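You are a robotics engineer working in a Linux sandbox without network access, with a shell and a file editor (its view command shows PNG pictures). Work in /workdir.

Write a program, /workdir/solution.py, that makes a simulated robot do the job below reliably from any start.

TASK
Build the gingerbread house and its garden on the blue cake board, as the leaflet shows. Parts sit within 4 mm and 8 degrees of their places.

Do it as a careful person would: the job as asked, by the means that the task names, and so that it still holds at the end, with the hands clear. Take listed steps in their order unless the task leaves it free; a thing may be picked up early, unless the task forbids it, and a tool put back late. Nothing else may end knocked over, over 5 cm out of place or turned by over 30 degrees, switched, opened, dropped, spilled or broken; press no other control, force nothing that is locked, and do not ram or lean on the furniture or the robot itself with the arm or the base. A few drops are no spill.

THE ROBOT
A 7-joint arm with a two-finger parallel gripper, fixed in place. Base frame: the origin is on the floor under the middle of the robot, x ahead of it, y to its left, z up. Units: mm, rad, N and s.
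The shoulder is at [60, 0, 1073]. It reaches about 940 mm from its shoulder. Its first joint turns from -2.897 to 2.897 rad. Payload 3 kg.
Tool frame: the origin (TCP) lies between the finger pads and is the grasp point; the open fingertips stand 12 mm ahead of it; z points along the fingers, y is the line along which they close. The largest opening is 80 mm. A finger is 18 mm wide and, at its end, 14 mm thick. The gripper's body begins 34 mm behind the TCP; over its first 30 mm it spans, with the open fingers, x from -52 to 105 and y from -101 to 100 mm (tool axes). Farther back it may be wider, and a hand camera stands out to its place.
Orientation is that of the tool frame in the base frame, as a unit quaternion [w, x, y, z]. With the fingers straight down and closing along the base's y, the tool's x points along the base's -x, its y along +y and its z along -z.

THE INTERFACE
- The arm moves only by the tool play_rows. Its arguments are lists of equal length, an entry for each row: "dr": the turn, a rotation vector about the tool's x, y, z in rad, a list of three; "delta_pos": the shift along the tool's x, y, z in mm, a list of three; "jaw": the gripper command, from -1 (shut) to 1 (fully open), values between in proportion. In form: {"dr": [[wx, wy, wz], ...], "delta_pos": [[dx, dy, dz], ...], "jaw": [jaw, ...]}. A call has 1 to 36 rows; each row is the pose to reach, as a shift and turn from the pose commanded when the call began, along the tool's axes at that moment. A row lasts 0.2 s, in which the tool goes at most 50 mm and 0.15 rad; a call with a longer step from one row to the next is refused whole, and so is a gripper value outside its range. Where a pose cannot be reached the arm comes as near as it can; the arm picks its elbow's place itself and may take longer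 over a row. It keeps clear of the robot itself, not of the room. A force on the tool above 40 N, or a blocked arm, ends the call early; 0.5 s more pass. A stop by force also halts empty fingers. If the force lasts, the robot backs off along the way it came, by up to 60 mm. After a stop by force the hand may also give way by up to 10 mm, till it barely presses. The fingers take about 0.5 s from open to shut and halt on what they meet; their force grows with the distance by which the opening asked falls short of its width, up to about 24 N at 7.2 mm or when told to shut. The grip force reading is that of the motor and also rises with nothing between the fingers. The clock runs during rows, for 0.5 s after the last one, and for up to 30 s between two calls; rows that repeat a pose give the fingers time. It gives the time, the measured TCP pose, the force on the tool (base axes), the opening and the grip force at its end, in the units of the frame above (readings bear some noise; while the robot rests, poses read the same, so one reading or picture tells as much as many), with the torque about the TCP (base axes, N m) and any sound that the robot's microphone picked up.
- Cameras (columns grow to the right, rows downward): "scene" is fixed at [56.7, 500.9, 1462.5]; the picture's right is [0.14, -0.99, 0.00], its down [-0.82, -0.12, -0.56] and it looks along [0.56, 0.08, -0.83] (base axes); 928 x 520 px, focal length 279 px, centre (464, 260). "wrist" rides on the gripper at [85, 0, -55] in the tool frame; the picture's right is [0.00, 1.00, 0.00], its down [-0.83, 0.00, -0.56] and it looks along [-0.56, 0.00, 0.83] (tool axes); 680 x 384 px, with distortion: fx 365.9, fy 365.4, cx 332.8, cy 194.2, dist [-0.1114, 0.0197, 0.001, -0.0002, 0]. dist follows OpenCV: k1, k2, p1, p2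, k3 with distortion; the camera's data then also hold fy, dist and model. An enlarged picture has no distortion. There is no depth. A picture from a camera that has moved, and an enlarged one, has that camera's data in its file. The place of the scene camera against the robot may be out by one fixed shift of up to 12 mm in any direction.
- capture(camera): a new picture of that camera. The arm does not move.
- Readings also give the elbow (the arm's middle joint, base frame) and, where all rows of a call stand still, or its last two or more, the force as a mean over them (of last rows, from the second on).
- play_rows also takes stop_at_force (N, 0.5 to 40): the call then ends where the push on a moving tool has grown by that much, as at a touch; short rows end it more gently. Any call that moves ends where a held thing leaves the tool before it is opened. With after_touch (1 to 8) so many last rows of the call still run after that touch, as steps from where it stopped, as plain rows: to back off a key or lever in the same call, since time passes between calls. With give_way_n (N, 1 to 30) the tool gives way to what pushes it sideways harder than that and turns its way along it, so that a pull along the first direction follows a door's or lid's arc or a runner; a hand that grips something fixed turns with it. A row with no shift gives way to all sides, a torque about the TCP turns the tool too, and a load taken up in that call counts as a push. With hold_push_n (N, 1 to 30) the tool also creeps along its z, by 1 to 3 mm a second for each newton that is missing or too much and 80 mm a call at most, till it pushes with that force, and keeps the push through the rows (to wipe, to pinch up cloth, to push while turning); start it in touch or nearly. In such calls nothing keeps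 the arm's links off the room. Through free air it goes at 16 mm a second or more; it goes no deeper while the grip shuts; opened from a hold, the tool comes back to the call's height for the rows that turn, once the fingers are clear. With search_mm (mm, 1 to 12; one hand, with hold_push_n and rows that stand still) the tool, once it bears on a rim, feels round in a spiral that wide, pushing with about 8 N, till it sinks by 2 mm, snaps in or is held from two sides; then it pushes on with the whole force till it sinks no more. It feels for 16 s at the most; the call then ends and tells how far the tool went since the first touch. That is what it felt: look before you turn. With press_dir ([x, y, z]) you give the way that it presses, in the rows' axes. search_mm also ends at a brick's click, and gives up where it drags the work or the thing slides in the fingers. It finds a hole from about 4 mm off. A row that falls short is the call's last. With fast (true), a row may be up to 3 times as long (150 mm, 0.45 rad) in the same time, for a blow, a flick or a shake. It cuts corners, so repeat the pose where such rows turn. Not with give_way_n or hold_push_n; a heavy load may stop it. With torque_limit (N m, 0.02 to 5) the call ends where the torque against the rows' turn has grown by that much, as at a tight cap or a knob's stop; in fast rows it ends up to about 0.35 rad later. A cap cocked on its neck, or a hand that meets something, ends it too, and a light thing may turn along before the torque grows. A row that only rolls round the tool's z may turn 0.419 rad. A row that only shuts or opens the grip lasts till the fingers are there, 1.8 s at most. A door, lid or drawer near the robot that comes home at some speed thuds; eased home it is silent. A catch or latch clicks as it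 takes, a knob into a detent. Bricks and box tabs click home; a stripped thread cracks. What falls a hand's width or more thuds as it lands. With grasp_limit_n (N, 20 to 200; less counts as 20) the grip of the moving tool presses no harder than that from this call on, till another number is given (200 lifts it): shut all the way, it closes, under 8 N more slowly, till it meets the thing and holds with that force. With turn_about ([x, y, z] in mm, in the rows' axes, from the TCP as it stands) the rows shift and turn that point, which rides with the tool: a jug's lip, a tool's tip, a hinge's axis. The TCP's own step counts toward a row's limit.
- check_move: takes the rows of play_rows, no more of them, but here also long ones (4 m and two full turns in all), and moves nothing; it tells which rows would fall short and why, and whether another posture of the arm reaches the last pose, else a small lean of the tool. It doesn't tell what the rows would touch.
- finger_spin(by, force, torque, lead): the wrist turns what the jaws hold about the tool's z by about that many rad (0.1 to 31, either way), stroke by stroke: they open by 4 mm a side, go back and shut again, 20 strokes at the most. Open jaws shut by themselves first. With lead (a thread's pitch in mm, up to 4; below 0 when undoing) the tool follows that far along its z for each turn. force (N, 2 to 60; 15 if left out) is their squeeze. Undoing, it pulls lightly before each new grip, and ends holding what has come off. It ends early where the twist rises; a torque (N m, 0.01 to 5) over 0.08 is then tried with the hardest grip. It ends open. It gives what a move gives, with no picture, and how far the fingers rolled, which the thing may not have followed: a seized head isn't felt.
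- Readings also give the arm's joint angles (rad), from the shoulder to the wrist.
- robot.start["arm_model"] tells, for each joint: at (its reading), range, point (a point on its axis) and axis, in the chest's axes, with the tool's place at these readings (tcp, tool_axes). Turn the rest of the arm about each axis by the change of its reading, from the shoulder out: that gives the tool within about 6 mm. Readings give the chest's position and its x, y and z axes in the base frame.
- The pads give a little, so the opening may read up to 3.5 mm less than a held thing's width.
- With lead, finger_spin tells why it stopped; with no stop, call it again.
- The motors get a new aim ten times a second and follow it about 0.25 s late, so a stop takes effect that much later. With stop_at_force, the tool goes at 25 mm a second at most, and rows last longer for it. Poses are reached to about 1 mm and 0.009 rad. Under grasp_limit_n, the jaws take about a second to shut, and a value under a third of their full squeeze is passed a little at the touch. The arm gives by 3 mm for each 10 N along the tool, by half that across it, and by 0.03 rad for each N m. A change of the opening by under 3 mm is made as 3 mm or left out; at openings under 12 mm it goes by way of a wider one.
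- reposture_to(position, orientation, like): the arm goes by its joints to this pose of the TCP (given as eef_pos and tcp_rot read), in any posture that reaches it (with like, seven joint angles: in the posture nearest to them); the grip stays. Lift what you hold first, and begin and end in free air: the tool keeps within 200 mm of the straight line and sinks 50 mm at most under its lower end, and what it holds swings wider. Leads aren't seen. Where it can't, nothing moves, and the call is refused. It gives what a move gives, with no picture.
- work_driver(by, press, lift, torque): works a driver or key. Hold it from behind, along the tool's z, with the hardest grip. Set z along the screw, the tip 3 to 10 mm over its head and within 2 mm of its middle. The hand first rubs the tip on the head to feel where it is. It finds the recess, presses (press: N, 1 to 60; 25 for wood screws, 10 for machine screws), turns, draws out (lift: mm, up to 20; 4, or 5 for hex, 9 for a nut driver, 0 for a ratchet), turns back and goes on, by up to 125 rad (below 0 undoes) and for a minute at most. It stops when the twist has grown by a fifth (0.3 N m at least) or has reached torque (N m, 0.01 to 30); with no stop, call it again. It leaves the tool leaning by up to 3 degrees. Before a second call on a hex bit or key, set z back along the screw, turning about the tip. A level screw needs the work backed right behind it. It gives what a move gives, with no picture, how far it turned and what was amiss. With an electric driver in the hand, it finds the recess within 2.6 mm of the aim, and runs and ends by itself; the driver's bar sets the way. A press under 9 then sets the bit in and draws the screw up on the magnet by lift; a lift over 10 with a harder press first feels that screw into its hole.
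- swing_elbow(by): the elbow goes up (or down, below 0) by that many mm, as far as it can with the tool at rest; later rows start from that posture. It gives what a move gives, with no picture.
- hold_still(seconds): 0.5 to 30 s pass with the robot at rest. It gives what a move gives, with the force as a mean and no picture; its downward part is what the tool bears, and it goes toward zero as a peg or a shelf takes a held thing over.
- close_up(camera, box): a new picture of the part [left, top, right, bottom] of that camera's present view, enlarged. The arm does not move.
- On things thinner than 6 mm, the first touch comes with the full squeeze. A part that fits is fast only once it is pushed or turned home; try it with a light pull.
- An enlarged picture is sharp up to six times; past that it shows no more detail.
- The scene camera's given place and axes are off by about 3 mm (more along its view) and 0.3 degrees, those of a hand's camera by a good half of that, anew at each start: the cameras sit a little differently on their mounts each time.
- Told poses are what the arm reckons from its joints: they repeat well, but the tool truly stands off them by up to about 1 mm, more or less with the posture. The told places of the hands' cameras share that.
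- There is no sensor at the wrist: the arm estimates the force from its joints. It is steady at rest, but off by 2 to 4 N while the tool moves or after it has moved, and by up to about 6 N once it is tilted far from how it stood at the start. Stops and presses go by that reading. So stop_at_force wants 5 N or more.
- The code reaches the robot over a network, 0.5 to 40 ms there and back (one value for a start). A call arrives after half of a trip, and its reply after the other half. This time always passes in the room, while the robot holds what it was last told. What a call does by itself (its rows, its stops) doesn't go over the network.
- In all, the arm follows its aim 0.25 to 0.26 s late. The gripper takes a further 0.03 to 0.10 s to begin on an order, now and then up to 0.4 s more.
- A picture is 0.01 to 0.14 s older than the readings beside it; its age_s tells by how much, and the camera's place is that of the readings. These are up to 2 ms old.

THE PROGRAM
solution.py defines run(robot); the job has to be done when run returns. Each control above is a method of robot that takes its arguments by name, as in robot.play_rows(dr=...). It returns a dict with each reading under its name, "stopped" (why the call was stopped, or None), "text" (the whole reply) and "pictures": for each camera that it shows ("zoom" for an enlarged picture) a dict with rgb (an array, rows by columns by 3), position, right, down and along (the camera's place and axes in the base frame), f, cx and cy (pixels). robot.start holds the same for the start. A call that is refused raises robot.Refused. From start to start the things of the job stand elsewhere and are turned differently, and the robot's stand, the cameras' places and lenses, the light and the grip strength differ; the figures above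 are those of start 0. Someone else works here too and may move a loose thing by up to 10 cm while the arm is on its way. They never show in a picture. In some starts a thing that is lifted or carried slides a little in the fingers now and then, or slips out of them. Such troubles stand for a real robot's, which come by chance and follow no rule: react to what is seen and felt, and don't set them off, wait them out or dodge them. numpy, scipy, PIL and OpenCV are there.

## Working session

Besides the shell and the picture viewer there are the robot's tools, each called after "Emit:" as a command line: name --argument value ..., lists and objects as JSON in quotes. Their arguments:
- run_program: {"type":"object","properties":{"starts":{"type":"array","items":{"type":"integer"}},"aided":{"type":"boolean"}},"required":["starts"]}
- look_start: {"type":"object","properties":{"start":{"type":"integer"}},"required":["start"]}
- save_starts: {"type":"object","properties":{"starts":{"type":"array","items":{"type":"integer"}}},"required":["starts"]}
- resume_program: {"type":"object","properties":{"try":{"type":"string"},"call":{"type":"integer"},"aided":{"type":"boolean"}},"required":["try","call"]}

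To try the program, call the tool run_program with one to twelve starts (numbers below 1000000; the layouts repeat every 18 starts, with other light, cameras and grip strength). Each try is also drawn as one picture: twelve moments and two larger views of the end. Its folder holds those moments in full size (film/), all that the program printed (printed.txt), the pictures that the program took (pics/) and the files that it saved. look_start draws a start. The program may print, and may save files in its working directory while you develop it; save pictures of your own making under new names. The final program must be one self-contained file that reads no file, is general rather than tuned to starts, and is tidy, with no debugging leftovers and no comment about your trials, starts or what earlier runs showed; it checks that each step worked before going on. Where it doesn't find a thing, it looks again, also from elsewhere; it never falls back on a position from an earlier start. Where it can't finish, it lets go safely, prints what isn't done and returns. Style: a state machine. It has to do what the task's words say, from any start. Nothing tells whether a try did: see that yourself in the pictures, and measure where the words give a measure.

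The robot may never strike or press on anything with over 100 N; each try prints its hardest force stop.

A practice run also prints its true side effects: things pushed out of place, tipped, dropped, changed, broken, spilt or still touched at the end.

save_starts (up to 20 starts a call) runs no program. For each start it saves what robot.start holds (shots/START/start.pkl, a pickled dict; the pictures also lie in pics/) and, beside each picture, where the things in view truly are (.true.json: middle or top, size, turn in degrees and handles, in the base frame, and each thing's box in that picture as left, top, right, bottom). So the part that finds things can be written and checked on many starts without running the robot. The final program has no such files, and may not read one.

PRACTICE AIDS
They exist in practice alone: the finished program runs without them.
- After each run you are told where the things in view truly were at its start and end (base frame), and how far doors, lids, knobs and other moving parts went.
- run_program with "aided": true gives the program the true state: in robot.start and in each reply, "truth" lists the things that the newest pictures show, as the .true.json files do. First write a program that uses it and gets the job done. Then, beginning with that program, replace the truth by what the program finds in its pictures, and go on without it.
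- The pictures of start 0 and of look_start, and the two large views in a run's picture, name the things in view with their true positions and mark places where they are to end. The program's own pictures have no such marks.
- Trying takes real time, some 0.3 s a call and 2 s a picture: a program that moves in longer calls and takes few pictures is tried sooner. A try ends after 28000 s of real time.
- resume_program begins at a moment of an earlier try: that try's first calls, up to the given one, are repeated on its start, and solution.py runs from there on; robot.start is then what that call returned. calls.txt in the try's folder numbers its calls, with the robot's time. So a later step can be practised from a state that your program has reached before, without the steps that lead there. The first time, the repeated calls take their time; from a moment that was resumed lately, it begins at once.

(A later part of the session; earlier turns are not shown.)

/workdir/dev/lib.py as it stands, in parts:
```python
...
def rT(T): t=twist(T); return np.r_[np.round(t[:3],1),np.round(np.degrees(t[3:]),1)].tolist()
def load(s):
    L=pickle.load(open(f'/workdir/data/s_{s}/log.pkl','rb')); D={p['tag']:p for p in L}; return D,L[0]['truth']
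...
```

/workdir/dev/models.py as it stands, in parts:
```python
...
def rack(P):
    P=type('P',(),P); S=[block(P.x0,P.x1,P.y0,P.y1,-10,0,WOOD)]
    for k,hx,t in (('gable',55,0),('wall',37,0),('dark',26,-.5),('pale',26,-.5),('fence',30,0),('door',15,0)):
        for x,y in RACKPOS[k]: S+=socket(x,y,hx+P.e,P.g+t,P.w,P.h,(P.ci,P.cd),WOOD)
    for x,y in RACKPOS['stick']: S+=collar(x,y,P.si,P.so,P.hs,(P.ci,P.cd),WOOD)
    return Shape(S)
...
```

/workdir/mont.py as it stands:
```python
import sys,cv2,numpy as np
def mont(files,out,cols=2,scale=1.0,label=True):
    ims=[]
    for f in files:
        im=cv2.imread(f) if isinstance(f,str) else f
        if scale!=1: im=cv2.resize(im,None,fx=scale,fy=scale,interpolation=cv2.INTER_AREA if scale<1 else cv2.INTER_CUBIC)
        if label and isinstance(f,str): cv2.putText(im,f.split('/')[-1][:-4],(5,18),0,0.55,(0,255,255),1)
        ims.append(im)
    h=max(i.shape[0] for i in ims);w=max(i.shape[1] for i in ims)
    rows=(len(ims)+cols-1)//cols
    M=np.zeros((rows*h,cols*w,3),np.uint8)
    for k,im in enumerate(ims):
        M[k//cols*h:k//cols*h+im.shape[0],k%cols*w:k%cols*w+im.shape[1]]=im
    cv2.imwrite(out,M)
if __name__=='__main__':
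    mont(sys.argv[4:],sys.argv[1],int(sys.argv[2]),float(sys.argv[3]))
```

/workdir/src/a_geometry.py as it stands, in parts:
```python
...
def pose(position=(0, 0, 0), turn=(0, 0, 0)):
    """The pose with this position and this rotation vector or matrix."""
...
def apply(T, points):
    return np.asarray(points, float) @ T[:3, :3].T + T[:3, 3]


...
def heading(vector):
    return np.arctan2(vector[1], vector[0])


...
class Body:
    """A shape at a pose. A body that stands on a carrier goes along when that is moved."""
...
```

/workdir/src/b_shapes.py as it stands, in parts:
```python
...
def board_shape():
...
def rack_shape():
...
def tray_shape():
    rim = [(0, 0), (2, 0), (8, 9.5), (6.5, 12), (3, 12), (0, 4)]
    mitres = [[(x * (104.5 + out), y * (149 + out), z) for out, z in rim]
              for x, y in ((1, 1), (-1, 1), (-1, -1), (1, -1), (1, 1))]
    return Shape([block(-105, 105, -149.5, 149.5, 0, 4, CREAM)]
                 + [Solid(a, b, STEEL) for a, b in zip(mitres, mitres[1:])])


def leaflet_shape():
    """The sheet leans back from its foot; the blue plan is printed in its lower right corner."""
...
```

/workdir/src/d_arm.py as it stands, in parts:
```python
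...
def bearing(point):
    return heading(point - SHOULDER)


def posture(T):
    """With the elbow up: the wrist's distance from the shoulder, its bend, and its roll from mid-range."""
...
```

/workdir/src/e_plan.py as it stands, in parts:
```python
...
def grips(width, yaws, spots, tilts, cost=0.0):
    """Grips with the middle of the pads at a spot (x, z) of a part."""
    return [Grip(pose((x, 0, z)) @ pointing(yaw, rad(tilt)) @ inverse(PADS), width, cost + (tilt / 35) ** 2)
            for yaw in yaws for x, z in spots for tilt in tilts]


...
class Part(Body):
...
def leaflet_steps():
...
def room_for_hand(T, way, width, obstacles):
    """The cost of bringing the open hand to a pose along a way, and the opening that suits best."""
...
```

```bash
cd /workdir; cat src/d_arm.py src/e_plan.py
```

```text
# ------------------------------------------------------------------------------ the arm

SHOULDER = np.array([60.0, 0.0, 1073.0])
CAMERA = pose((85, 0, -55), np.array([[0, -0.826, -0.564], [1, 0, 0], [0, -0.564, 0.826]]))
CAMERA_PITCH = rad(34.3)        # between the fingers and the camera's line of sight
PADS = pose((0, 0, 3))          # the middle of the pads
WHOLE = {'wrist': (0, 0, 680, 384), 'scene': (0, 0, 928, 520)}
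MOST_ROWS = 36


def pointing(yaw, tilt=0.0):
    """Fingers down with the camera looking toward yaw, then tilted toward where it looks."""
    return turned(Z, yaw) @ turned(Y, -tilt) @ pose(turn=np.diag([-1.0, 1.0, -1.0]))


def looking_at(target, yaw, pitch, distance):
    """The tool's pose from which the camera sees the target, pitch away from straight down."""
    T = pointing(yaw, pitch - CAMERA_PITCH)
    return shifted(T, target - apply(T @ CAMERA, Z * distance))


def bearing(point):
    return heading(point - SHOULDER)


def posture(T):
    """With the elbow up: the wrist's distance from the shoulder, its bend, and its roll from mid-range."""
    x, z = T[:3, 0], T[:3, 2]
    line = T[:3, 3] - 207 * z - SHOULDER
    line -= 88 * unit(line - (line @ z) * z)
    stretch = np.linalg.norm(line)
    at_wrist = np.arccos(np.clip((393 ** 2 + stretch ** 2 - 327 ** 2) / (2 * 393 * stretch), -1, 1))
    pitch = np.arcsin(line[2] / stretch) - at_wrist - 0.21
    forearm = unit(line * [1, 1, 0]) * np.cos(pitch) + Z * np.sin(pitch)
    hinge = np.cross(forearm, z)
    bend = np.arccos(forearm @ z) * np.sign(np.cross(line, hinge)[2])
    return stretch, bend, wrapped(0.75 * np.pi + np.arctan2(z @ np.cross(hinge, x), hinge @ x))


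def strain(T):
    """How awkward a pose is for the arm; infinite if it is out of the question."""
    stretch, bend, roll = posture(T)
    if stretch > 712 or bend < 0.2 or abs(roll) > 2.6:
        return np.inf
    return (max(stretch - 640, 0) / 35) ** 2 + (max(0.6 - bend, 0) / 0.2) ** 2 + (max(abs(roll) - 1.9, 0) / 0.4) ** 2


def sweep(A, B, stride, turn, eased=False):
    """Poses from A to B, a stride and a turn apart at most, the way round that the wrist allows."""
    def attitude(T):
        axis = np.cross(-Z, T[:3, 2])
        lean = unit(axis) * np.arctan2(np.linalg.norm(axis), -T[2, 2])
        return np.r_[T[:3, 3], lean, heading(-(pose(turn=-lean) @ T)[:3, 0])]

    start, change = attitude(A), attitude(B) - attitude(A)
    allowed = wrapped(bearing(B[:3, 3]) - bearing(A[:3, 3])) - (posture(B)[2] - posture(A)[2])
    change[6] = allowed + wrapped(change[6] - allowed) if gap(A, B)[1] > 0.3 else wrapped(change[6])
    count = max(np.linalg.norm(change[:3]) / stride, (np.linalg.norm(change[3:6]) + abs(change[6])) / turn, 1e-6)
    shares = np.linspace(0, 1, int(np.ceil(count * 1.5 + 1 if eased else count)) + 1)[1:]
    shares = shares ** 2 * (3 - 2 * shares) if eased else shares
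    return [pose(at[:3], at[3:6]) @ pointing(at[6]) for at in start + shares[:, None] * change]


class Arm:
    """Moves the tool, works the jaws and takes pictures."""

    def __init__(self, robot):
        self.robot = robot
        self.opening = 80.0
        self.hand = Body(hand_shape(80), np.eye(4))
        self.correction, self.gains = np.eye(4), np.ones(3)
        self._note(robot.start)

    def _note(self, reply):
        self.width, self.squeeze = reply['width'], reply['grasp_force']
        self.hand.T = pose(reply['eef_pos'], Rotation.from_quat(np.roll(reply['tcp_rot'], -1)).as_matrix())
        self.hand.shape = hand_shape(round(self.width))
        return not reply['stopped']

    @property
    def T(self):
        return self.hand.T

    def _rows(self, poses):
        steps = np.array([twist(inverse(self.T) @ T) for T in poses])
        return dict(delta_pos=steps[:, :3].tolist(), dr=steps[:, 3:].tolist(), jaw=[self.opening / 40 - 1] * len(poses))

    def _play(self, poses, **options):
        return self._note(self.robot.play_rows(**self._rows(poses), **options))

    def reaches(self, poses):
        """Whether the arm can go through these poses in turn."""
        path = [T for A, B in zip([self.T, *poses], poses) for T in sweep(A, B, 400, 1.0)]
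        try:
            return 'would fall short' not in self.robot.check_move(**self._rows(path))
        except self.robot.Refused:
            return False

    def move(self, goal):
        """A straight move through free air; tells whether it arrived."""
        path = sweep(self.T, goal, 45, 0.14, eased=True) + [goal]
        for some in np.array_split(np.array(path), -(-len(path) // MOST_ROWS)):
            if not self._play(some):
                return False
        return gap(self.T, goal)[0] < 6 and gap(self.T, goal)[1] < 0.05

    def settle(self, goal):
        """Takes out what the joints' friction has left of an error."""
        for _ in range(3):
            distance, angle = gap(self.T, goal)
            if distance < 0.55 and angle < 0.005:
                break
            self.move(goal)

    def creep(self, goal, stride, force=6.0):
        """A slow straight move that ends at a touch; tells whether it arrived."""
        path = sweep(self.T, goal, stride, 0.03)
        return all(self._play(some, stop_at_force=force)
                   for some in np.array_split(np.array(path), -(-len(path) // MOST_ROWS)))

    def jaws(self, opening):
        self.opening = float(np.clip(opening, 0, 80))
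        self._play([self.T] * 3)

    def look(self, camera='wrist', box=None):
        """An undistorted picture of a part of the camera's view, by default of all."""
        reply = self.robot.close_up(camera=camera, box=[int(edge) for edge in box or WHOLE[camera]])
        picture, hand = reply['pictures']['zoom'], Body(self.hand.shape, self.T)
        return View(picture, hand, self.correction, self.gains) if camera == 'wrist' else View(picture, hand)

    def look_closer(self, body, whole, margin):
        """An enlarged picture of a body that the whole view shows, in a list; none if it would gain nothing."""
        pixels, depth = whole.project(apply(body.T, body.shape.wires))
        shown = whole.holds(pixels)
        if not shown.any():
            return []
        # The raw picture, in which the box is given, has a longer focal length at its middle.
        flat = (pixels[shown] - whole.middle) / whole.focal
        pixels = whole.middle + 366 * flat * (1 - 0.1 * np.minimum((flat ** 2).sum(1, keepdims=True), 1))
        low, high = pixels.min(0), pixels.max(0)
        share = max(((high - low + 2 * margin * 366 / depth[shown].min()) / whole.size).max(), 1 / 4)
        if share > 0.8:
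            return []
        size = np.array(WHOLE['wrist'][2:])
        corner = np.clip((low + high - share * size) / 2, 0, (1 - share) * size)
        return [self.look(box=[*corner, *(corner + share * size)])]


# ------------------------------------------------------------------------------ the plan

@dataclass
class Grip:
    pose: np.ndarray    # of the tool in the part's frame
    width: float
    cost: float


@dataclass
class Kind:
    shape: Shape
    symmetry: int       # in how many turns about its z it looks the same
    grips: list
    squeeze: float      # by how much the jaws are asked to shut under its width
    gates: tuple        # the heights over its seat at which it may catch on something
    drops: tuple = (0,)


def grips(width, yaws, spots, tilts, cost=0.0):
    """Grips with the middle of the pads at a spot (x, z) of a part."""
    return [Grip(pose((x, 0, z)) @ pointing(yaw, rad(tilt)) @ inverse(PADS), width, cost + (tilt / 35) ** 2)
            for yaw in yaws for x, z in spots for tilt in tilts]


BY_FACES, BY_EDGES, ALL_ROUND = (0, np.pi), (-np.pi / 2, np.pi / 2), np.arange(16) * np.pi / 8
SLIGHT, STEEP = (0, -12, 12, -24, 24), (0, -12, 12, -22, 22, -30, 30, -37, 37, -45, 45)


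def gumdrop(material):
    return Kind(gumdrop_shape(material), 16, grips(19.5, ALL_ROUND, [(0, 15.5)], STEEP), 3.5, (6,), (0, 1.5, 3))


KINDS = {
    'gable': Kind(gable_shape(), 2, grips(7, BY_FACES, [(0, 84)], SLIGHT), 4.5, (12,)),
    'wall': Kind(wall_shape(), 2, grips(7, BY_FACES, [(0, 47)], SLIGHT), 4.5, (67, 12)),
    'door': Kind(door_shape(), 2, grips(30, BY_EDGES, [(0, 26)], STEEP), 4.5, (9,)),
    'roof': Kind(roof_shape(), 1, grips(28, BY_FACES, [(8.3, 18)], (0,))
                 + grips(28, BY_FACES, [(8.3, 20.5)], STEEP[1:]), 4.5, (10,)),
    'chimney': Kind(chimney_shape(), 2, grips(26, BY_FACES, [(0, 32)], STEEP)
                    + grips(28, BY_EDGES, [(0, 35)], SLIGHT, 0.5), 2.8, (10,)),
    'dark tree': Kind(dark_tree_shape(), 2, grips(6, BY_FACES, [(0, 57)], STEEP), 4.5, (10,)),
    'pale tree': Kind(pale_tree_shape(), 2, grips(6, BY_FACES, [(-15, 53), (15, 53)], (0,))
                      + grips(6, BY_FACES, [(-17, 53), (17, 53)], SLIGHT[1:], 0.5), 4.5, (69, 35, 10)),
    'orange gumdrop': gumdrop(ORANGE),
    'purple gumdrop': gumdrop(PURPLE),
    'yellow gumdrop': gumdrop(YELLOW),
    'fence': Kind(fence_shape(), 2, grips(60, BY_EDGES, [(0, 23), (0, 27)], SLIGHT), 4.5, (9,)),
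    'candy stick': Kind(stick_shape(), 16, grips(12, ALL_ROUND, [(0, 45)], SLIGHT), 4.5, (15,)),
}


class Part(Body):
    def __init__(self, name, T, carrier=None):
        self.name, self.kind = name, KINDS[name]
        super().__init__(self.kind.shape, T, carrier)


@dataclass(eq=False)
class Seat:
    """A part's place on the board, and the way from which it comes in, in its own frame."""
    name: str
    pose: np.ndarray
    way: tuple = (0, 0, 1)
    part: Part = None
    tries: int = 0


def leaflet_steps():
    def at(x, y, z=0.0, yaw=0.0):
        return pose((x, y, z), Z * yaw)

    across, sides = np.pi / 2, (-1, 1)
    on_slope = pose((EAVE[0], 0, EAVE[1]), Y * ROOF_PITCH) @ pose((-42.7, 0, 0))
    return [
        [Seat('gable', at(0, HOUSE_Y + side * 41.9)) for side in sides],
        [Seat('wall', at(side * 51.95, HOUSE_Y, yaw=across)) for side in sides],
        [Seat('door', at(0, -21.53))],
        [Seat('roof', at(0, HOUSE_Y, yaw=yaw) @ on_slope, (-0.15, 0, 1)) for yaw in (0, np.pi)],
        [Seat('chimney', at(0, HOUSE_Y, 95.5))],
        [Seat('dark tree', at(side * 107.9, -24.97, yaw=across)) for side in sides],
        [Seat('pale tree', at(side * 107.9, -24.97)) for side in sides],
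        [Seat('orange gumdrop', at(-46.35, -52.27)), Seat('purple gumdrop', at(0, -56.32)),
         Seat('yellow gumdrop', at(46.35, -52.27))],
        [Seat('fence', at(side * 78.65, -92.54)) for side in sides],
        [Seat('candy stick', at(side * 24.19, -92.55)) for side in sides],
    ]


@dataclass
class Plan:
    part: Part
    seat: Seat
    grip: Grip
    goal: np.ndarray    # the part's pose on the board when it is let go
    way: np.ndarray     # on the board
    pick_opening: float = 0.0
    place_opening: float = 0.0

    def pick(self, height=0.0):
        return shifted(self.part.T @ self.grip.pose, Z * height)

    def over(self, board, height=0.0):
        """The part's pose at a height over its seat."""
        return board.T @ shifted(self.goal, self.way * height)


def room_for_hand(T, way, width, obstacles):
    """The cost of bringing the open hand to a pose along a way, and the opening that suits best."""
    best = np.inf, 0
    for play, cost in ((7, 0), (4.5, 0.4), (3, 1.2)):
        shape, least = hand_shape(round(width + 2 * play)), 8
        for height in (0, 12, 30, 60):
            if least > 1:
                least = clearance(Body(shape, shifted(T, way * height)), obstacles, least)
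        if least > 1:
            best = min(best, (cost + ((8 - least) / 3.5) ** 2, width + 2 * play))
        if least == 8:
            break
    return best


def plans(parts, seats, board, bodies):
    """The ways to bring one of the parts to one of the seats, the best first."""
    known = {}

    def remembered(function, T, *arguments):
        key = function, np.round(T, 2).tobytes()
        if key not in known:
            known[key] = function(T, *arguments)
        return known[key]

    queue = []
    for part, seat in itertools.product(parts, seats):
        kind, way = part.kind, seat.pose[:3, :3] @ seat.way
        for turn, drop in itertools.product(range(kind.symmetry) if part.name == seat.name else (), kind.drops):
            goal = shifted(seat.pose, way * drop) @ turned(Z, 2 * np.pi * turn / kind.symmetry)
            for grip in kind.grips:
                ends = part.T @ grip.pose, board.T @ goal @ grip.pose
                if max(T[2, 2] for T in ends) < -0.55:
                    cost = grip.cost + drop / 3 + sum(remembered(strain, T) - 2 * np.log(-T[2, 2]) for T in ends)
                    queue.append((cost + 3 * seat.tries, len(queue), Plan(part, seat, grip, goal, way)))
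    heapq.heapify(queue)
    while queue and queue[0][0] < np.inf:
        cost, index, plan = heapq.heappop(queue)
        if plan.place_opening:
            yield plan
            continue
        obstacles = [body for body in bodies if body is not plan.part]
        if plan.pick_opening:
            extra, plan.place_opening = remembered(room_for_hand, plan.over(board) @ plan.grip.pose,
                                                   board.T[:3, :3] @ plan.way, plan.grip.width, obstacles)
        else:
            extra, plan.pick_opening = remembered(room_for_hand, plan.pick(), Z, plan.grip.width, obstacles)
        heapq.heappush(queue, (cost + extra, index, plan))


def route(hand, load, goal, obstacles):
    """Waypoints to the goal: up, across and down, no higher than it takes; None if there is no room."""
    start, obstacles = hand.T, [body for body in obstacles if body is not load]
    riders = [(hand.shape, np.eye(4))] + ([(load.shape, load.local)] if load else [])

    def room(T, limit):
        return min(clearance(Body(shape, T @ local), obstacles, limit) for shape, local in riders)

    def raised(T, height, pull):
        inward = -pull * unit((T[:3, 3] - SHOULDER) * [1, 1, 0])
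        return shifted(T, inward + Z * max(height - T[2, 3], 0))

    lowest = min(start[2, 3], goal[2, 3])
    ends = min(room(start, 10), room(goal, 10)) - 1.5
    for pull, rise in sorted(itertools.product((0, 70, 140), range(0, 301, 30)), key=sum):
        first, last = raised(start, lowest + rise, pull), raised(goal, lowest + rise, pull)
        legs = (first, last, 20 if rise else ends + 1), (start, first, ends), (last, goal, ends)
        if all(room(T, least + 1) > least and posture(T)[0] < 715
               for A, B, least in legs for T in sweep(A, B, 18, 0.15)):
            return [first, last, goal]
    return None
```

```bash
cd /workdir; cat dev/lib.py; cat /tmp/t5.py; cat /tmp/t8.py; cat dev/showtag.py
```

```text
import sys,pickle,time,glob; sys.path[:0]=['/workdir']
from mont import mont
import importlib.util
def build(files=None):
    fs=sorted(glob.glob('/workdir/src/*.py')) if files is None else files
    return '\n'.join(open(f).read() for f in fs)
for f in sorted(glob.glob('/workdir/src/*.py')): exec(compile(open(f).read(),f,'exec'))
def rT(T): t=twist(T); return np.r_[np.round(t[:3],1),np.round(np.degrees(t[3:]),1)].tolist()
def load(s):
    L=pickle.load(open(f'/workdir/data/s_{s}/log.pkl','rb')); D={p['tag']:p for p in L}; return D,L[0]['truth']
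def overlay(view,bodies,others=(),s=1,gain=1.2):
    im=cv2.resize(np.clip(view.rgb[:,:,::-1]*gain,0,255).astype(np.uint8),None,fx=s,fy=s)
    for b in bodies:
        m=Marks(view,b,list(bodies)+list(others),2)
        for i,p in enumerate(m.pixels):
            good=(m.qualities[i]*(np.abs(m.offsets[i])<max(0.6,m.scale[i]))).max()>0.3
            cv2.circle(im,tuple(np.round((p*s-0.5)*16).astype(int)),12,((0,255,0) if m.weights[i]>.5 else (255,255,0)) if good else (0,0,255),-1,cv2.LINE_AA,4)
    return im
import sys; sys.path[:0]=['/workdir/dev']
from lib import *
SH={'gable':gable_shape(),'wall':wall_shape(),'door':door_shape(),'dark tree':dark_tree_shape(),'pale tree':pale_tree_shape(),'fence':fence_shape(),'candy stick':stick_shape()}
BS,RK,TR,LF,RO,CH=board_shape(),rack_shape(),tray_shape(),leaflet_shape(),roof_shape(),chimney_shape()
FLAT=(8,8,0,0,0,0.08)
def V(p,corr=np.eye(4),g=(1,1,1)): return View(p,Body(hand_shape(80),pose(p['p'],p['R']) if 'p' in p else pose((0,0,-1000))),corr,g)
def locate(bodies,level,views,known,reach=12,spread=FLAT,within=560,yaw=0,turn=np.pi):
    t=time.time(); b=bodies[0]; out=[]
    c=search(bodies,[pose((0,0,level),Z*yaw)],views,known,known[1].centre if len(known)>1 else np.zeros(3),within if len(known)>1 else 1200,turn); t1=time.time()
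    for me,T in c:
        b.T=T; sc=fit(b,views,known,spread,reach,bodies[1:]); out.append((sc*me,b.T,T))
    if not out: return 'NONE'
    sc,b.T,T0=max(out,key=lambda x:x[0])
    return '%.2f'%sc+(' %.0f,%.0f,%.0f'%tuple(rT(b.T)[i] for i in (0,1,5)) if b.shape.radius>60 else '')
ims=[]
def P(n,r): print(n,r,end=' | ')
for s in map(int,sys.argv[1:]):
    D,tr=load(s); print('---',s) or (' '.join('%d,%d,%d'%(*t['centre'][:2],t['yaw']) for t in tr if t['name'] in('cake board','chocolate door','gingerbread roof')))
    board=Body(BS,np.eye(4)); 0 and P('scene',locate([board],750,[V(D['scene'])],[TABLE],20))
    P('board',locate([board],750,[V(D['over0'])],[TABLE]))
    vs=[V(D[k]) for k in ('board0','board1','board2')]; g=white_balance(board,vs); vs=[V(D[k],g=g) for k in ('over0','board0','board1','board2')]
    t=time.time(); corr=calibrate(board,vs,[TABLE])
    vs=[V(D[k],corr,g) for k in ('over1','over0','over-1')]; known=[TABLE,board]
    lf=Body(LF,np.eye(4)); P('leaflet',locate([lf],740,vs+[V(D['leaflet'],corr,g)],known,20,within=450,yaw=heading(board.centre-[60,0,0])-np.pi/2,turn=0.7)); known.append(lf)
    rack=Body(RK,np.eye(4)); parts=[Body(SH[k],pose((x,y,0)),rack) for k in SH for x,y in RACK_SLOTS[k][2]]
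    P('rack',locate([rack]+parts,750,vs,known)); known+=[rack]+parts
    for n,sh in [('roof',RO),('roof',RO),('chimney',CH)]+[('gum',gumdrop_shape(m)) for m in (ORANGE,PURPLE,YELLOW)]:
        b=Body(sh,np.eye(4)); P(n,locate([b],744,vs,known,6,(4,4,2,0,0,0.1))); known.append(b)
    tray=Body(TR,np.eye(4)); P('tray',locate([tray],740,vs,known,20)); known.append(tray)
    print(); #ims+=[overlay(v,known[1:],[TABLE]) for v in vs]
    pickle.dump((corr,g,[b.T for b in known]),open(f'/tmp/sv{s}.pkl','wb'))
#mont(ims,'/workdir/m.png',3,1)
import sys; sys.path[:0]=['/workdir/dev']
from lib import *
D,tr=load(3)
for t in ('over1','board1','board2','rack1','tray0','leaflet'):
    p=D[t]; T=pose(p['p'],p['R']); print(t,np.round(posture(T),2),p['q'][5],round(p['q'][6]+0.785,2),p['q'][2])
p=D['board1']; print(np.round(inverse(pose(p['p'],p['R']))@View(p,None).told,3))
for s in map(int,sys.argv[1:]):
    corr,g,Ts=pickle.load(open(f'/tmp/sv{s}.pkl','rb'))
    board=Body(board_shape(),Ts[1]); lf=Body(leaflet_shape(),Ts[2]); rack=Body(rack_shape(),Ts[3]); tray=Body(tray_shape(),Ts[-1])
    parts=[Part(k,rack.T@pose((x,y,0)),rack) for k in RACK_SLOTS for x,y in RACK_SLOTS[k][2]]
    parts+=[Part(n,T) for n,T in zip(['roof','roof','chimney','orange gumdrop','purple gumdrop','yellow gumdrop'],Ts[-7:-1])]
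    bodies=[TABLE,board,lf,rack,tray]+parts; out=[]; t0=time.time(); hand=Body(hand_shape(20),pose((400,300,1050))@pointing(0.6))
    for step in leaflet_steps():
        while any(not x.part for x in step):
            t=time.time(); p=next(plans([q for q in parts if q.carrier is not board],[x for x in step if not x.part],board,bodies),None)
            if p is None: out.append(step[0].name+' NOPLAN'); break
            t1=time.time(); T=p.over(board)@p.grip.pose; G=p.grip.pose
            c=[clearance(Body(hand_shape(round(o)),X_),[b for b in bodies if b is not p.part],9) for o,X_ in ((p.pick_opening,p.pick()),(p.place_opening,T))]
            r1=route(hand,None,p.pick(70),bodies); hand.T=p.pick(); p.part.put(p.part.T,hand); hand.T=shifted(hand.T,Z*30)
            goal=p.over(board,p.part.kind.gates[0]+30)@G; r2=route(hand,p.part,goal,bodies); hand.T=shifted(T,Z*70)
            out.append('%s t%d c%.0f/%.0f s%.1f/%.1f%s%s'%(p.part.name[:6],round(np.degrees(np.arcsin(-G[2,0]))),*c,strain(p.part.T*0+T),strain(r1[-1]) if r1 else -1,'' if r1 else ' R1!','' if r2 else ' R2!')+(' %.0fs'%(time.time()-t) if time.time()-t>3 else ''))
            p.part.put(board.T@p.seat.pose,board); p.seat.part=p.part
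    print(s,'%.0fs'%(time.time()-t0),' | '.join(out))
import sys,pickle,cv2,numpy as np,glob
sys.path.insert(0,'/workdir')
from mont import mont
# showtag.py cols scale tag[,tag] dirs...
ims=[]
for d in sys.argv[4:]:
    L=pickle.load(open(d+'/log.pkl','rb'))
    for t in sys.argv[3].split(','):
        for p in L:
            if p.get('tag')==t:
                im=p['rgb'][:,:,::-1].copy(); cv2.putText(im,d.split('_')[-1]+' '+t,(5,18),0,0.55,(0,255,255),1); ims.append(im)
mont(ims,'/workdir/m.png',int(sys.argv[1]),float(sys.argv[2]))
```

View /workdir/start0/pics/000_scene.png

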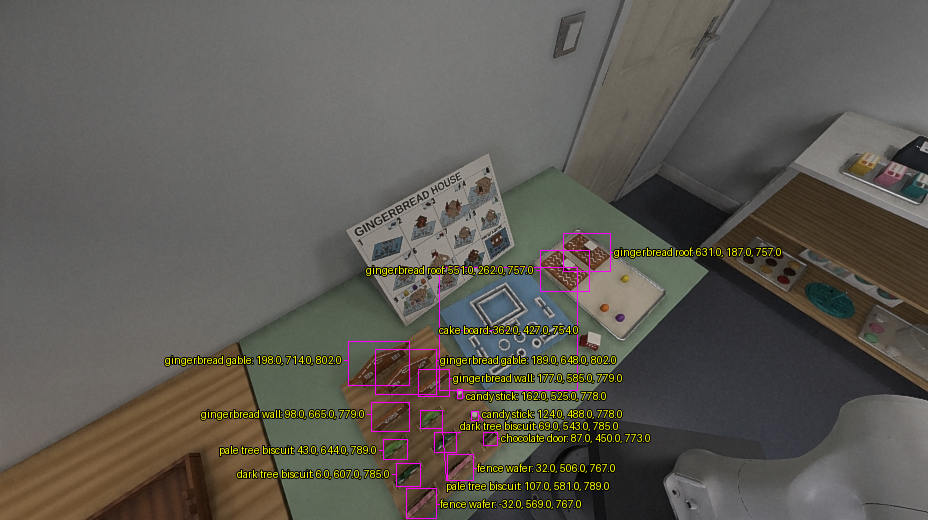

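```bash
cd /workdir; export OMP_NUM_THREADS=1; cat > /tmp/lay.py <<'E'
import sys; sys.path[:0]=['/workdir/dev']
from lib import *
for s in range(18):
    corr,g,Ts=pickle.load(open(f'/tmp/sv{s}.pkl','rb'))
    def f(T,c=(0,0,0)):
        p=apply(T,c); return '(%4.0f,%4.0f r%3.0f b%4.0f y%4.0f)'%(p[0],p[1],np.hypot(p[0]-60,p[1]),np.degrees(bearing(p)),np.degrees(heading(T[:3,0])))
    print('%2d'%s,'B',f(Ts[1]),'R',f(Ts[3],(-88,135,0)),'T',f(Ts[-1]),'L',f(Ts[2]))
E
python3 /tmp/lay.py; ls runs shots | head -40
```

```text
 0 B ( 361, 427 r522 b  55 y -51) R ( 119, 605 r608 b  84 y -45) T ( 534, 170 r504 b  20 y 137) L ( 467, 555 r688 b  54 y -41)
 1 B ( 572, 423 r664 b  40 y -43) R ( 331, 604 r662 b  66 y -44) T ( 748, 164 r707 b  13 y -52) L ( 680, 547 r826 b  41 y -43)
 2 B ( 501, 349 r563 b  38 y -53) R ( 259, 539 r574 b  70 y -48) T ( 697, 121 r649 b  11 y -43) L ( 598, 508 r740 b  43 y -46)
 3 B ( 477, 346 r542 b  40 y -44) R ( 256, 548 r582 b  70 y -44) T ( 678, 103 r627 b   9 y 130) L ( 587, 496 r724 b  43 y -43)
 4 B ( 396, 373 r502 b  48 y -44) R ( 189, 624 r637 b  78 y -49) T ( 631, 186 r600 b  18 y -43) L ( 542, 540 r723 b  48 y -45)
 5 B ( 506, 339 r560 b  37 y -39) R ( 262, 536 r573 b  69 y -45) T ( 684, 100 r632 b   9 y -48) L ( 638, 475 r748 b  39 y -44)
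 6 B ( 475, 472 r628 b  49 y -47) R ( 263, 693 r722 b  74 y -42) T ( 692, 248 r679 b  21 y 138) L ( 623, 622 r839 b  48 y -47)
 7 B ( 490, 335 r546 b  38 y -45) R ( 251, 549 r582 b  71 y -49) T ( 709, 108 r658 b   9 y -49) L ( 626, 469 r735 b  40 y -45)
 8 B ( 464, 373 r550 b  43 y 133) R ( 222, 586 r608 b  75 y -38) T ( 661, 140 r617 b  13 y 129) L ( 575, 536 r744 b  46 y -44)
 9 B ( 526, 300 r555 b  33 y -45) R ( 296, 501 r553 b  65 y -45) T ( 735,  81 r680 b   7 y -44) L ( 712, 391 r761 b  31 y -46)
10 B ( 568, 442 r673 b  41 y  42) R ( 361, 663 r728 b  66 y -53) T ( 794, 210 r763 b  16 y 134) L ( 735, 579 r889 b  41 y -43)
11 B ( 539, 401 r625 b  40 y -42) R ( 314, 611 r661 b  67 y -40) T ( 776, 204 r744 b  16 y -47) L ( 687, 559 r840 b  42 y -45)
12 B ( 423, 473 r597 b  53 y -49) R ( 186, 678 r690 b  79 y -47) T ( 616, 248 r609 b  24 y 136) L ( 614, 553 r783 b  45 y -48)
13 B ( 510, 302 r542 b  34 y -48) R ( 296, 501 r554 b  65 y -45) T ( 724,  81 r669 b   7 y 133) L ( 590, 489 r721 b  43 y -47)
14 B ( 455, 456 r603 b  49 y  52) R ( 218, 646 r665 b  76 y -46) T ( 656, 221 r636 b  20 y 134) L ( 619, 556 r789 b  45 y -45)
15 B ( 440, 515 r640 b  54 y -43) R ( 225, 715 r734 b  77 y -46) T ( 675, 282 r677 b  25 y -43) L ( 551, 660 r823 b  53 y -44)
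16 B ( 497, 461 r635 b  46 y -47) R ( 215, 651 r669 b  77 y -44) T ( 677, 215 r654 b  19 y -46) L ( 589, 573 r780 b  47 y -47)
17 B ( 516, 427 r625 b  43 y -40) R ( 256, 618 r649 b  72 y -45) T ( 697, 169 r659 b  15 y -50) L ( 630, 545 r789 b  44 y -44)
runs:
002_start15
003_start4
004_start4
005_start3
006_start5
007_start4
008_start4
009_start0
009_start1
009_start2
009_start3
009_start4
009_start5
009_start6
009_start7
009_start8
010_start10
010_start11
010_start12
010_start13
010_start14
010_start15
010_start16
010_start17
010_start9

shots:
0
1
10
11
12
13
14
15
16
17
2
3
```

```bash
cd /workdir; export OMP_NUM_THREADS=1; cat > /tmp/t9.py <<'E'
import sys; sys.path[:0]=['/workdir/dev']
from lib import *
st=pickle.load(open('shots/0/start.pkl','rb'))
for j in st['arm_model']['joints'] if 'joints' in st['arm_model'] else [st['arm_model']]: print(j)
print({k:v for k,v in st['arm_model'].items() if k!='joints'})
def world(s):
    corr,g,Ts=pickle.load(open(f'/tmp/sv{s}.pkl','rb'))
    board=Body(board_shape(),Ts[1]); lf=Body(leaflet_shape(),Ts[2]); rack=Body(rack_shape(),Ts[3]); tray=Body(tray_shape(),Ts[-1])
    parts=[Part(k,rack.T@pose((x,y,0)),rack) for k in RACK_SLOTS for x,y in RACK_SLOTS[k][2]]
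    parts+=[Part(n,T) for n,T in zip(['roof','roof','chimney','orange gumdrop','purple gumdrop','yellow gumdrop'],Ts[-7:-1])]
    return board,parts,[TABLE,board,lf,rack,tray]+parts
board,parts,bodies=world(0)
steps=leaflet_steps()
for p,s in zip(parts[:4],steps[0]+steps[1]): p.put(board.T@s.pose,board)
d=parts[4]; seat=steps[2][0]
ob=[b for b in bodies if b is not d]
for g in d.kind.grips[11:]:
    A=d.T@g.pose; B=board.T@seat.pose@g.pose
    print(round(np.degrees(np.arcsin(-g.pose[1,0]))),np.round(g.pose[:3,2],2),np.round(posture(A),2),np.round(posture(B),2),room_for_hand(A,Z,30,ob),room_for_hand(B,Z,30,ob))
board,parts,bodies=world(10)
for p in parts[:2]+parts[13:15]:
    print(p.name,rT(p.T))
    for g in p.kind.grips:
        A=p.T@g.pose
        print('  ',np.round(A[:3,2],2),np.round(posture(A),2),room_for_hand(A,Z,g.width,[b for b in bodies if b is not p]))
E
python3 /tmp/t9.py
```

```text
{'at': [1.34547, -0.49253, 0.47543, 2.56075, 0.25464, 1.04161, 1.63904], 'range': [[-2.86234, 2.86234], [-1.72788, 1.72788], [-2.86234, 2.86234], [0.10472, 3.03687], [-2.86234, 2.86234], [-0.57596, 3.12414], [-3.64774, 2.07694]], 'point': [[60.0, 0.0, 0.0], [60.0, 0.0, 0.0], [26.6, -145.6, 278.4], [4.2, -74.2, 313.1], [-42.4, 295.1, 187.7], [-42.4, 295.1, 187.7], [-48.6, 382.7, 80.6]], 'axis': [[0.0, 0.0, 1.0], [-0.9747, 0.2235, 0.0], [-0.1057, -0.4609, 0.8811], [-0.9567, -0.1944, -0.2164], [-0.0604, 0.8604, -0.506], [-0.9976, -0.0695, 0.0008], [-0.0007, -0.0014, -1.0]], 'slides': [False, False, False, False, False, False, False], 'tcp': [-48.7, 382.5, -19.4], 'tool_axes': [[-1.0, -0.0014, 0.0007], [-0.0014, 1.0, -0.0014], [-0.0007, -0.0014, -1.0]]}
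{'at': [1.34547, -0.49253, 0.47543, 2.56075, 0.25464, 1.04161, 1.63904], 'range': [[-2.86234, 2.86234], [-1.72788, 1.72788], [-2.86234, 2.86234], [0.10472, 3.03687], [-2.86234, 2.86234], [-0.57596, 3.12414], [-3.64774, 2.07694]], 'point': [[60.0, 0.0, 0.0], [60.0, 0.0, 0.0], [26.6, -145.6, 278.4], [4.2, -74.2, 313.1], [-42.4, 295.1, 187.7], [-42.4, 295.1, 187.7], [-48.6, 382.7, 80.6]], 'axis': [[0.0, 0.0, 1.0], [-0.9747, 0.2235, 0.0], [-0.1057, -0.4609, 0.8811], [-0.9567, -0.1944, -0.2164], [-0.0604, 0.8604, -0.506], [-0.9976, -0.0695, 0.0008], [-0.0007, -0.0014, -1.0]], 'slides': [False, False, False, False, False, False, False], 'tcp': [-48.7, 382.5, -19.4], 'tool_axes': [[-1.0, -0.0014, 0.0007], [-0.0014, 1.0, -0.0014], [-0.0007, -0.0014, -1.0]]}
90 [ 0.  0. -1.] [3.7027e+02 2.4000e-01 1.5100e+00] [4.2246e+02 3.3000e-01 1.0800e+00] (np.float64(0.013061224489796406), 44) (inf, 0)
78 [-0.   -0.21 -0.98] [402.05   0.5    1.2 ] [463.12   0.64   0.97] (np.float64(0.6738315391193382), 44) (inf, 0)
78 [ 0.    0.21 -0.98] [ 3.4529e+02 -1.5000e-01 -3.1300e+00] [3.8902e+02 7.0000e-02 2.4300e+00] (np.float64(0.6738315391193915), 44) (inf, 0)
68 [-0.   -0.37 -0.93] [432.22   0.72   1.11] [500.21   0.88   0.94] (inf, 0) (inf, 0)
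68 [ 0.    0.37 -0.93] [330.68  -0.34  -2.5 ] [ 3.6905e+02 -2.8000e-01 -2.4800e+00] (np.float64(1.305241502432035), 44) (inf, 0)
60 [-0.   -0.5  -0.87] [457.86   0.89   1.07] [530.86   1.08   0.93] (inf, 0) (inf, 0)
60 [ 0.    0.5  -0.87] [323.08  -0.52  -2.36] [359.31  -0.5   -2.37] (np.float64(1.8571734884373874), 44) (inf, 0)
53 [-0.  -0.6 -0.8] [480.86   1.04   1.05] [557.79   1.24   0.92] (inf, 0) (inf, 0)
53 [ 0.   0.6 -0.8] [319.08  -0.67  -2.31] [355.48  -0.69  -2.33] (np.float64(1.7791061080419706), 44) (np.float64(1.7397041794330306), 44)
45 [-0.   -0.71 -0.71] [507.28   1.21   1.03] [588.18   1.43   0.91] (inf, 0) (inf, 0)
45 [ 0.    0.71 -0.71] [317.    -0.84  -2.27] [355.71  -0.88  -2.32] (np.float64(2.0355067737342054), 44) (np.float64(1.7541921400638751), 44)
gable [434.2, 692.7, 750.0, -0.0, -0.0, -53.2]
   [-0. -0. -1.] [699.93   1.1    2.79] (0.0, 21)
   [-0.12  0.17 -0.98] [683.46   0.95   2.61] (0.0, 21)
   [ 0.12 -0.17 -0.98] [719.5    1.39   2.88] (0.0, 21)
   [-0.24  0.33 -0.91] [670.69   0.86   2.36] (0.0, 21)
   [ 0.24 -0.33 -0.91] [741.35   1.55   2.94] (0.0, 21)
   [-0. -0. -1.] [ 6.9993e+02  1.1000e+00 -3.5000e-01] (0.0, 21)
   [ 0.12 -0.17 -0.98] [ 7.195e+02  1.390e+00 -2.600e-01] (0.0, 21)
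   [-0.12  0.17 -0.98] [ 6.8346e+02  9.5000e-01 -5.3000e-01] (0.0, 21)
   [ 0.24 -0.33 -0.91] [ 7.4135e+02  1.5500e+00 -2.0000e-01] (0.0, 21)
   [-0.24  0.33 -0.91] [670.69   0.86  -0.78] (0.0, 21)
gable [452.7, 756.5, 750.0, -0.0, -0.0, -53.2]
   [-0. -0. -1.] [764.89   1.32   2.81] (0.0, 21)
   [-0.12  0.17 -0.98] [747.67   1.23   2.7 ] (0.0, 21)
   [ 0.12 -0.17 -0.98] [785.05   1.43   2.89] (0.0, 21)
   [-0.24  0.33 -0.91] [734.04   1.16   2.57] (0.0, 21)
   [ 0.24 -0.33 -0.91] [807.31   1.55   2.95] (0.0, 21)
   [-0. -0. -1.] [ 7.6489e+02  1.3200e+00 -3.4000e-01] (0.0, 21)
   [ 0.12 -0.17 -0.98] [ 7.8505e+02  1.4300e+00 -2.5000e-01] (0.0, 21)
   [-0.12  0.17 -0.98] [ 7.4767e+02  1.2300e+00 -4.4000e-01] (0.0, 21)
   [ 0.24 -0.33 -0.91] [ 8.0731e+02  1.5500e+00 -1.9000e-01] (0.0, 21)
   [-0.24  0.33 -0.91] [ 7.3404e+02  1.1600e+00 -5.7000e-01] (0.0, 21)
roof [892.8, 225.0, 743.7, 0.0, 0.0, -46.1]
   [-0.  0. -1.] [785.27   1.23   1.84] (0.0, 42)
   [-0.  0. -1.] [785.27   1.23  -1.3 ] (0.0, 42)
   [-0.14  0.15 -0.98] [806.89   1.36   1.75] (0.0, 42)
   [ 0.14 -0.15 -0.98] [766.7    1.13   1.97] (0.0, 42)
   [-0.26  0.27 -0.93] [827.35   1.47   1.7 ] (0.0, 42)
   [ 0.26 -0.27 -0.93] [754.76   1.06   2.09] (0.0, 42)
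   [-0.35  0.36 -0.87] [844.7    1.56   1.67] (np.float64(0.0006679632189472273), 42)
   [ 0.35 -0.36 -0.87] [747.51   1.02   2.2 ] (inf, 0)
   [-0.42  0.43 -0.8 ] [860.3    1.64   1.64] (np.float64(0.013079752406661618), 42)
   [ 0.42 -0.43 -0.8 ] [742.87   1.     2.31] (inf, 0)
   [-0.49  0.51 -0.71] [878.28   1.74   1.63] (np.float64(0.022427276155460595), 42)
   [ 0.49 -0.51 -0.71] [739.51   1.     2.43] (inf, 0)
   [ 0.14 -0.15 -0.98] [766.7    1.13  -1.18] (0.0, 42)
   [-0.14  0.15 -0.98] [806.89   1.36  -1.39] (0.0, 42)
   [ 0.26 -0.27 -0.93] [754.76   1.06  -1.05] (0.0, 42)
   [-0.26  0.27 -0.93] [827.35   1.47  -1.44] (0.0, 42)
   [ 0.35 -0.36 -0.87] [747.51   1.02  -0.94] (np.float64(0.0006679630930689628), 42)
   [-0.35  0.36 -0.87] [844.7    1.56  -1.48] (np.float64(0.0006679632189468076), 42)
   [ 0.42 -0.43 -0.8 ] [742.87   1.    -0.84] (np.float64(0.013079752107141424), 42)
   [-0.42  0.43 -0.8 ] [860.3    1.64  -1.5 ] (np.float64(0.013079752406656974), 42)
   [ 0.49 -0.51 -0.71] [ 7.3951e+02  1.0000e+00 -7.1000e-01] (np.float64(0.02242727615546683), 42)
   [-0.49  0.51 -0.71] [878.28   1.74  -1.51] (inf, 0)
roof [817.2, 304.1, 743.0, -0.0, 0.0, -46.0]
   [-0.  0. -1.] [738.2    1.22   1.96] (0.0, 42)
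   [-0.  0. -1.] [738.2    1.22  -1.18] (0.0, 42)
   [-0.14  0.15 -0.98] [755.38   1.33   1.86] (0.0, 42)
   [ 0.14 -0.15 -0.98] [723.96   1.15   2.09] (0.0, 42)
   [-0.26  0.27 -0.93] [772.27   1.43   1.79] (np.float64(0.003469520534340334), 42)
   [ 0.26 -0.27 -0.93] [715.46   1.01   2.26] (inf, 0)
   [-0.35  0.36 -0.87] [786.94   1.51   1.75] (np.float64(0.05021105592124655), 42)
   [ 0.35 -0.36 -0.87] [710.77   0.96   2.42] (inf, 0)
   [-0.42  0.43 -0.8 ] [800.38   1.58   1.72] (np.float64(0.09771875814668297), 42)
   [ 0.42 -0.43 -0.8 ] [708.24   0.96   2.55] (inf, 0)
   [-0.49  0.51 -0.71] [816.15   1.67   1.7 ] (np.float64(0.12109748756398675), 42)
   [ 0.49 -0.51 -0.71] [707.15   0.99   2.68] (inf, 0)
   [ 0.14 -0.15 -0.98] [723.96   1.15  -1.05] (0.0, 42)
   [-0.14  0.15 -0.98] [755.38   1.33  -1.28] (0.0, 42)
   [ 0.26 -0.27 -0.93] [715.46   1.01  -0.88] (np.float64(0.0034695201661986965), 42)
   [-0.26  0.27 -0.93] [772.27   1.43  -1.35] (np.float64(0.43311416085968524), 42)
   [ 0.35 -0.36 -0.87] [710.77   0.96  -0.72] (np.float64(0.050211054993552516), 42)
   [-0.35  0.36 -0.87] [786.94   1.51  -1.39] (inf, 0)
   [ 0.42 -0.43 -0.8 ] [ 7.0824e+02  9.6000e-01 -5.9000e-01] (np.float64(0.09771875745078383), 42)
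   [-0.42  0.43 -0.8 ] [800.38   1.58  -1.42] (inf, 0)
   [ 0.49 -0.51 -0.71] [ 7.0715e+02  9.9000e-01 -4.6000e-01] (np.float64(3.7238705167107873), 42)
   [-0.49  0.51 -0.71] [816.15   1.67  -1.44] (inf, 0)
```

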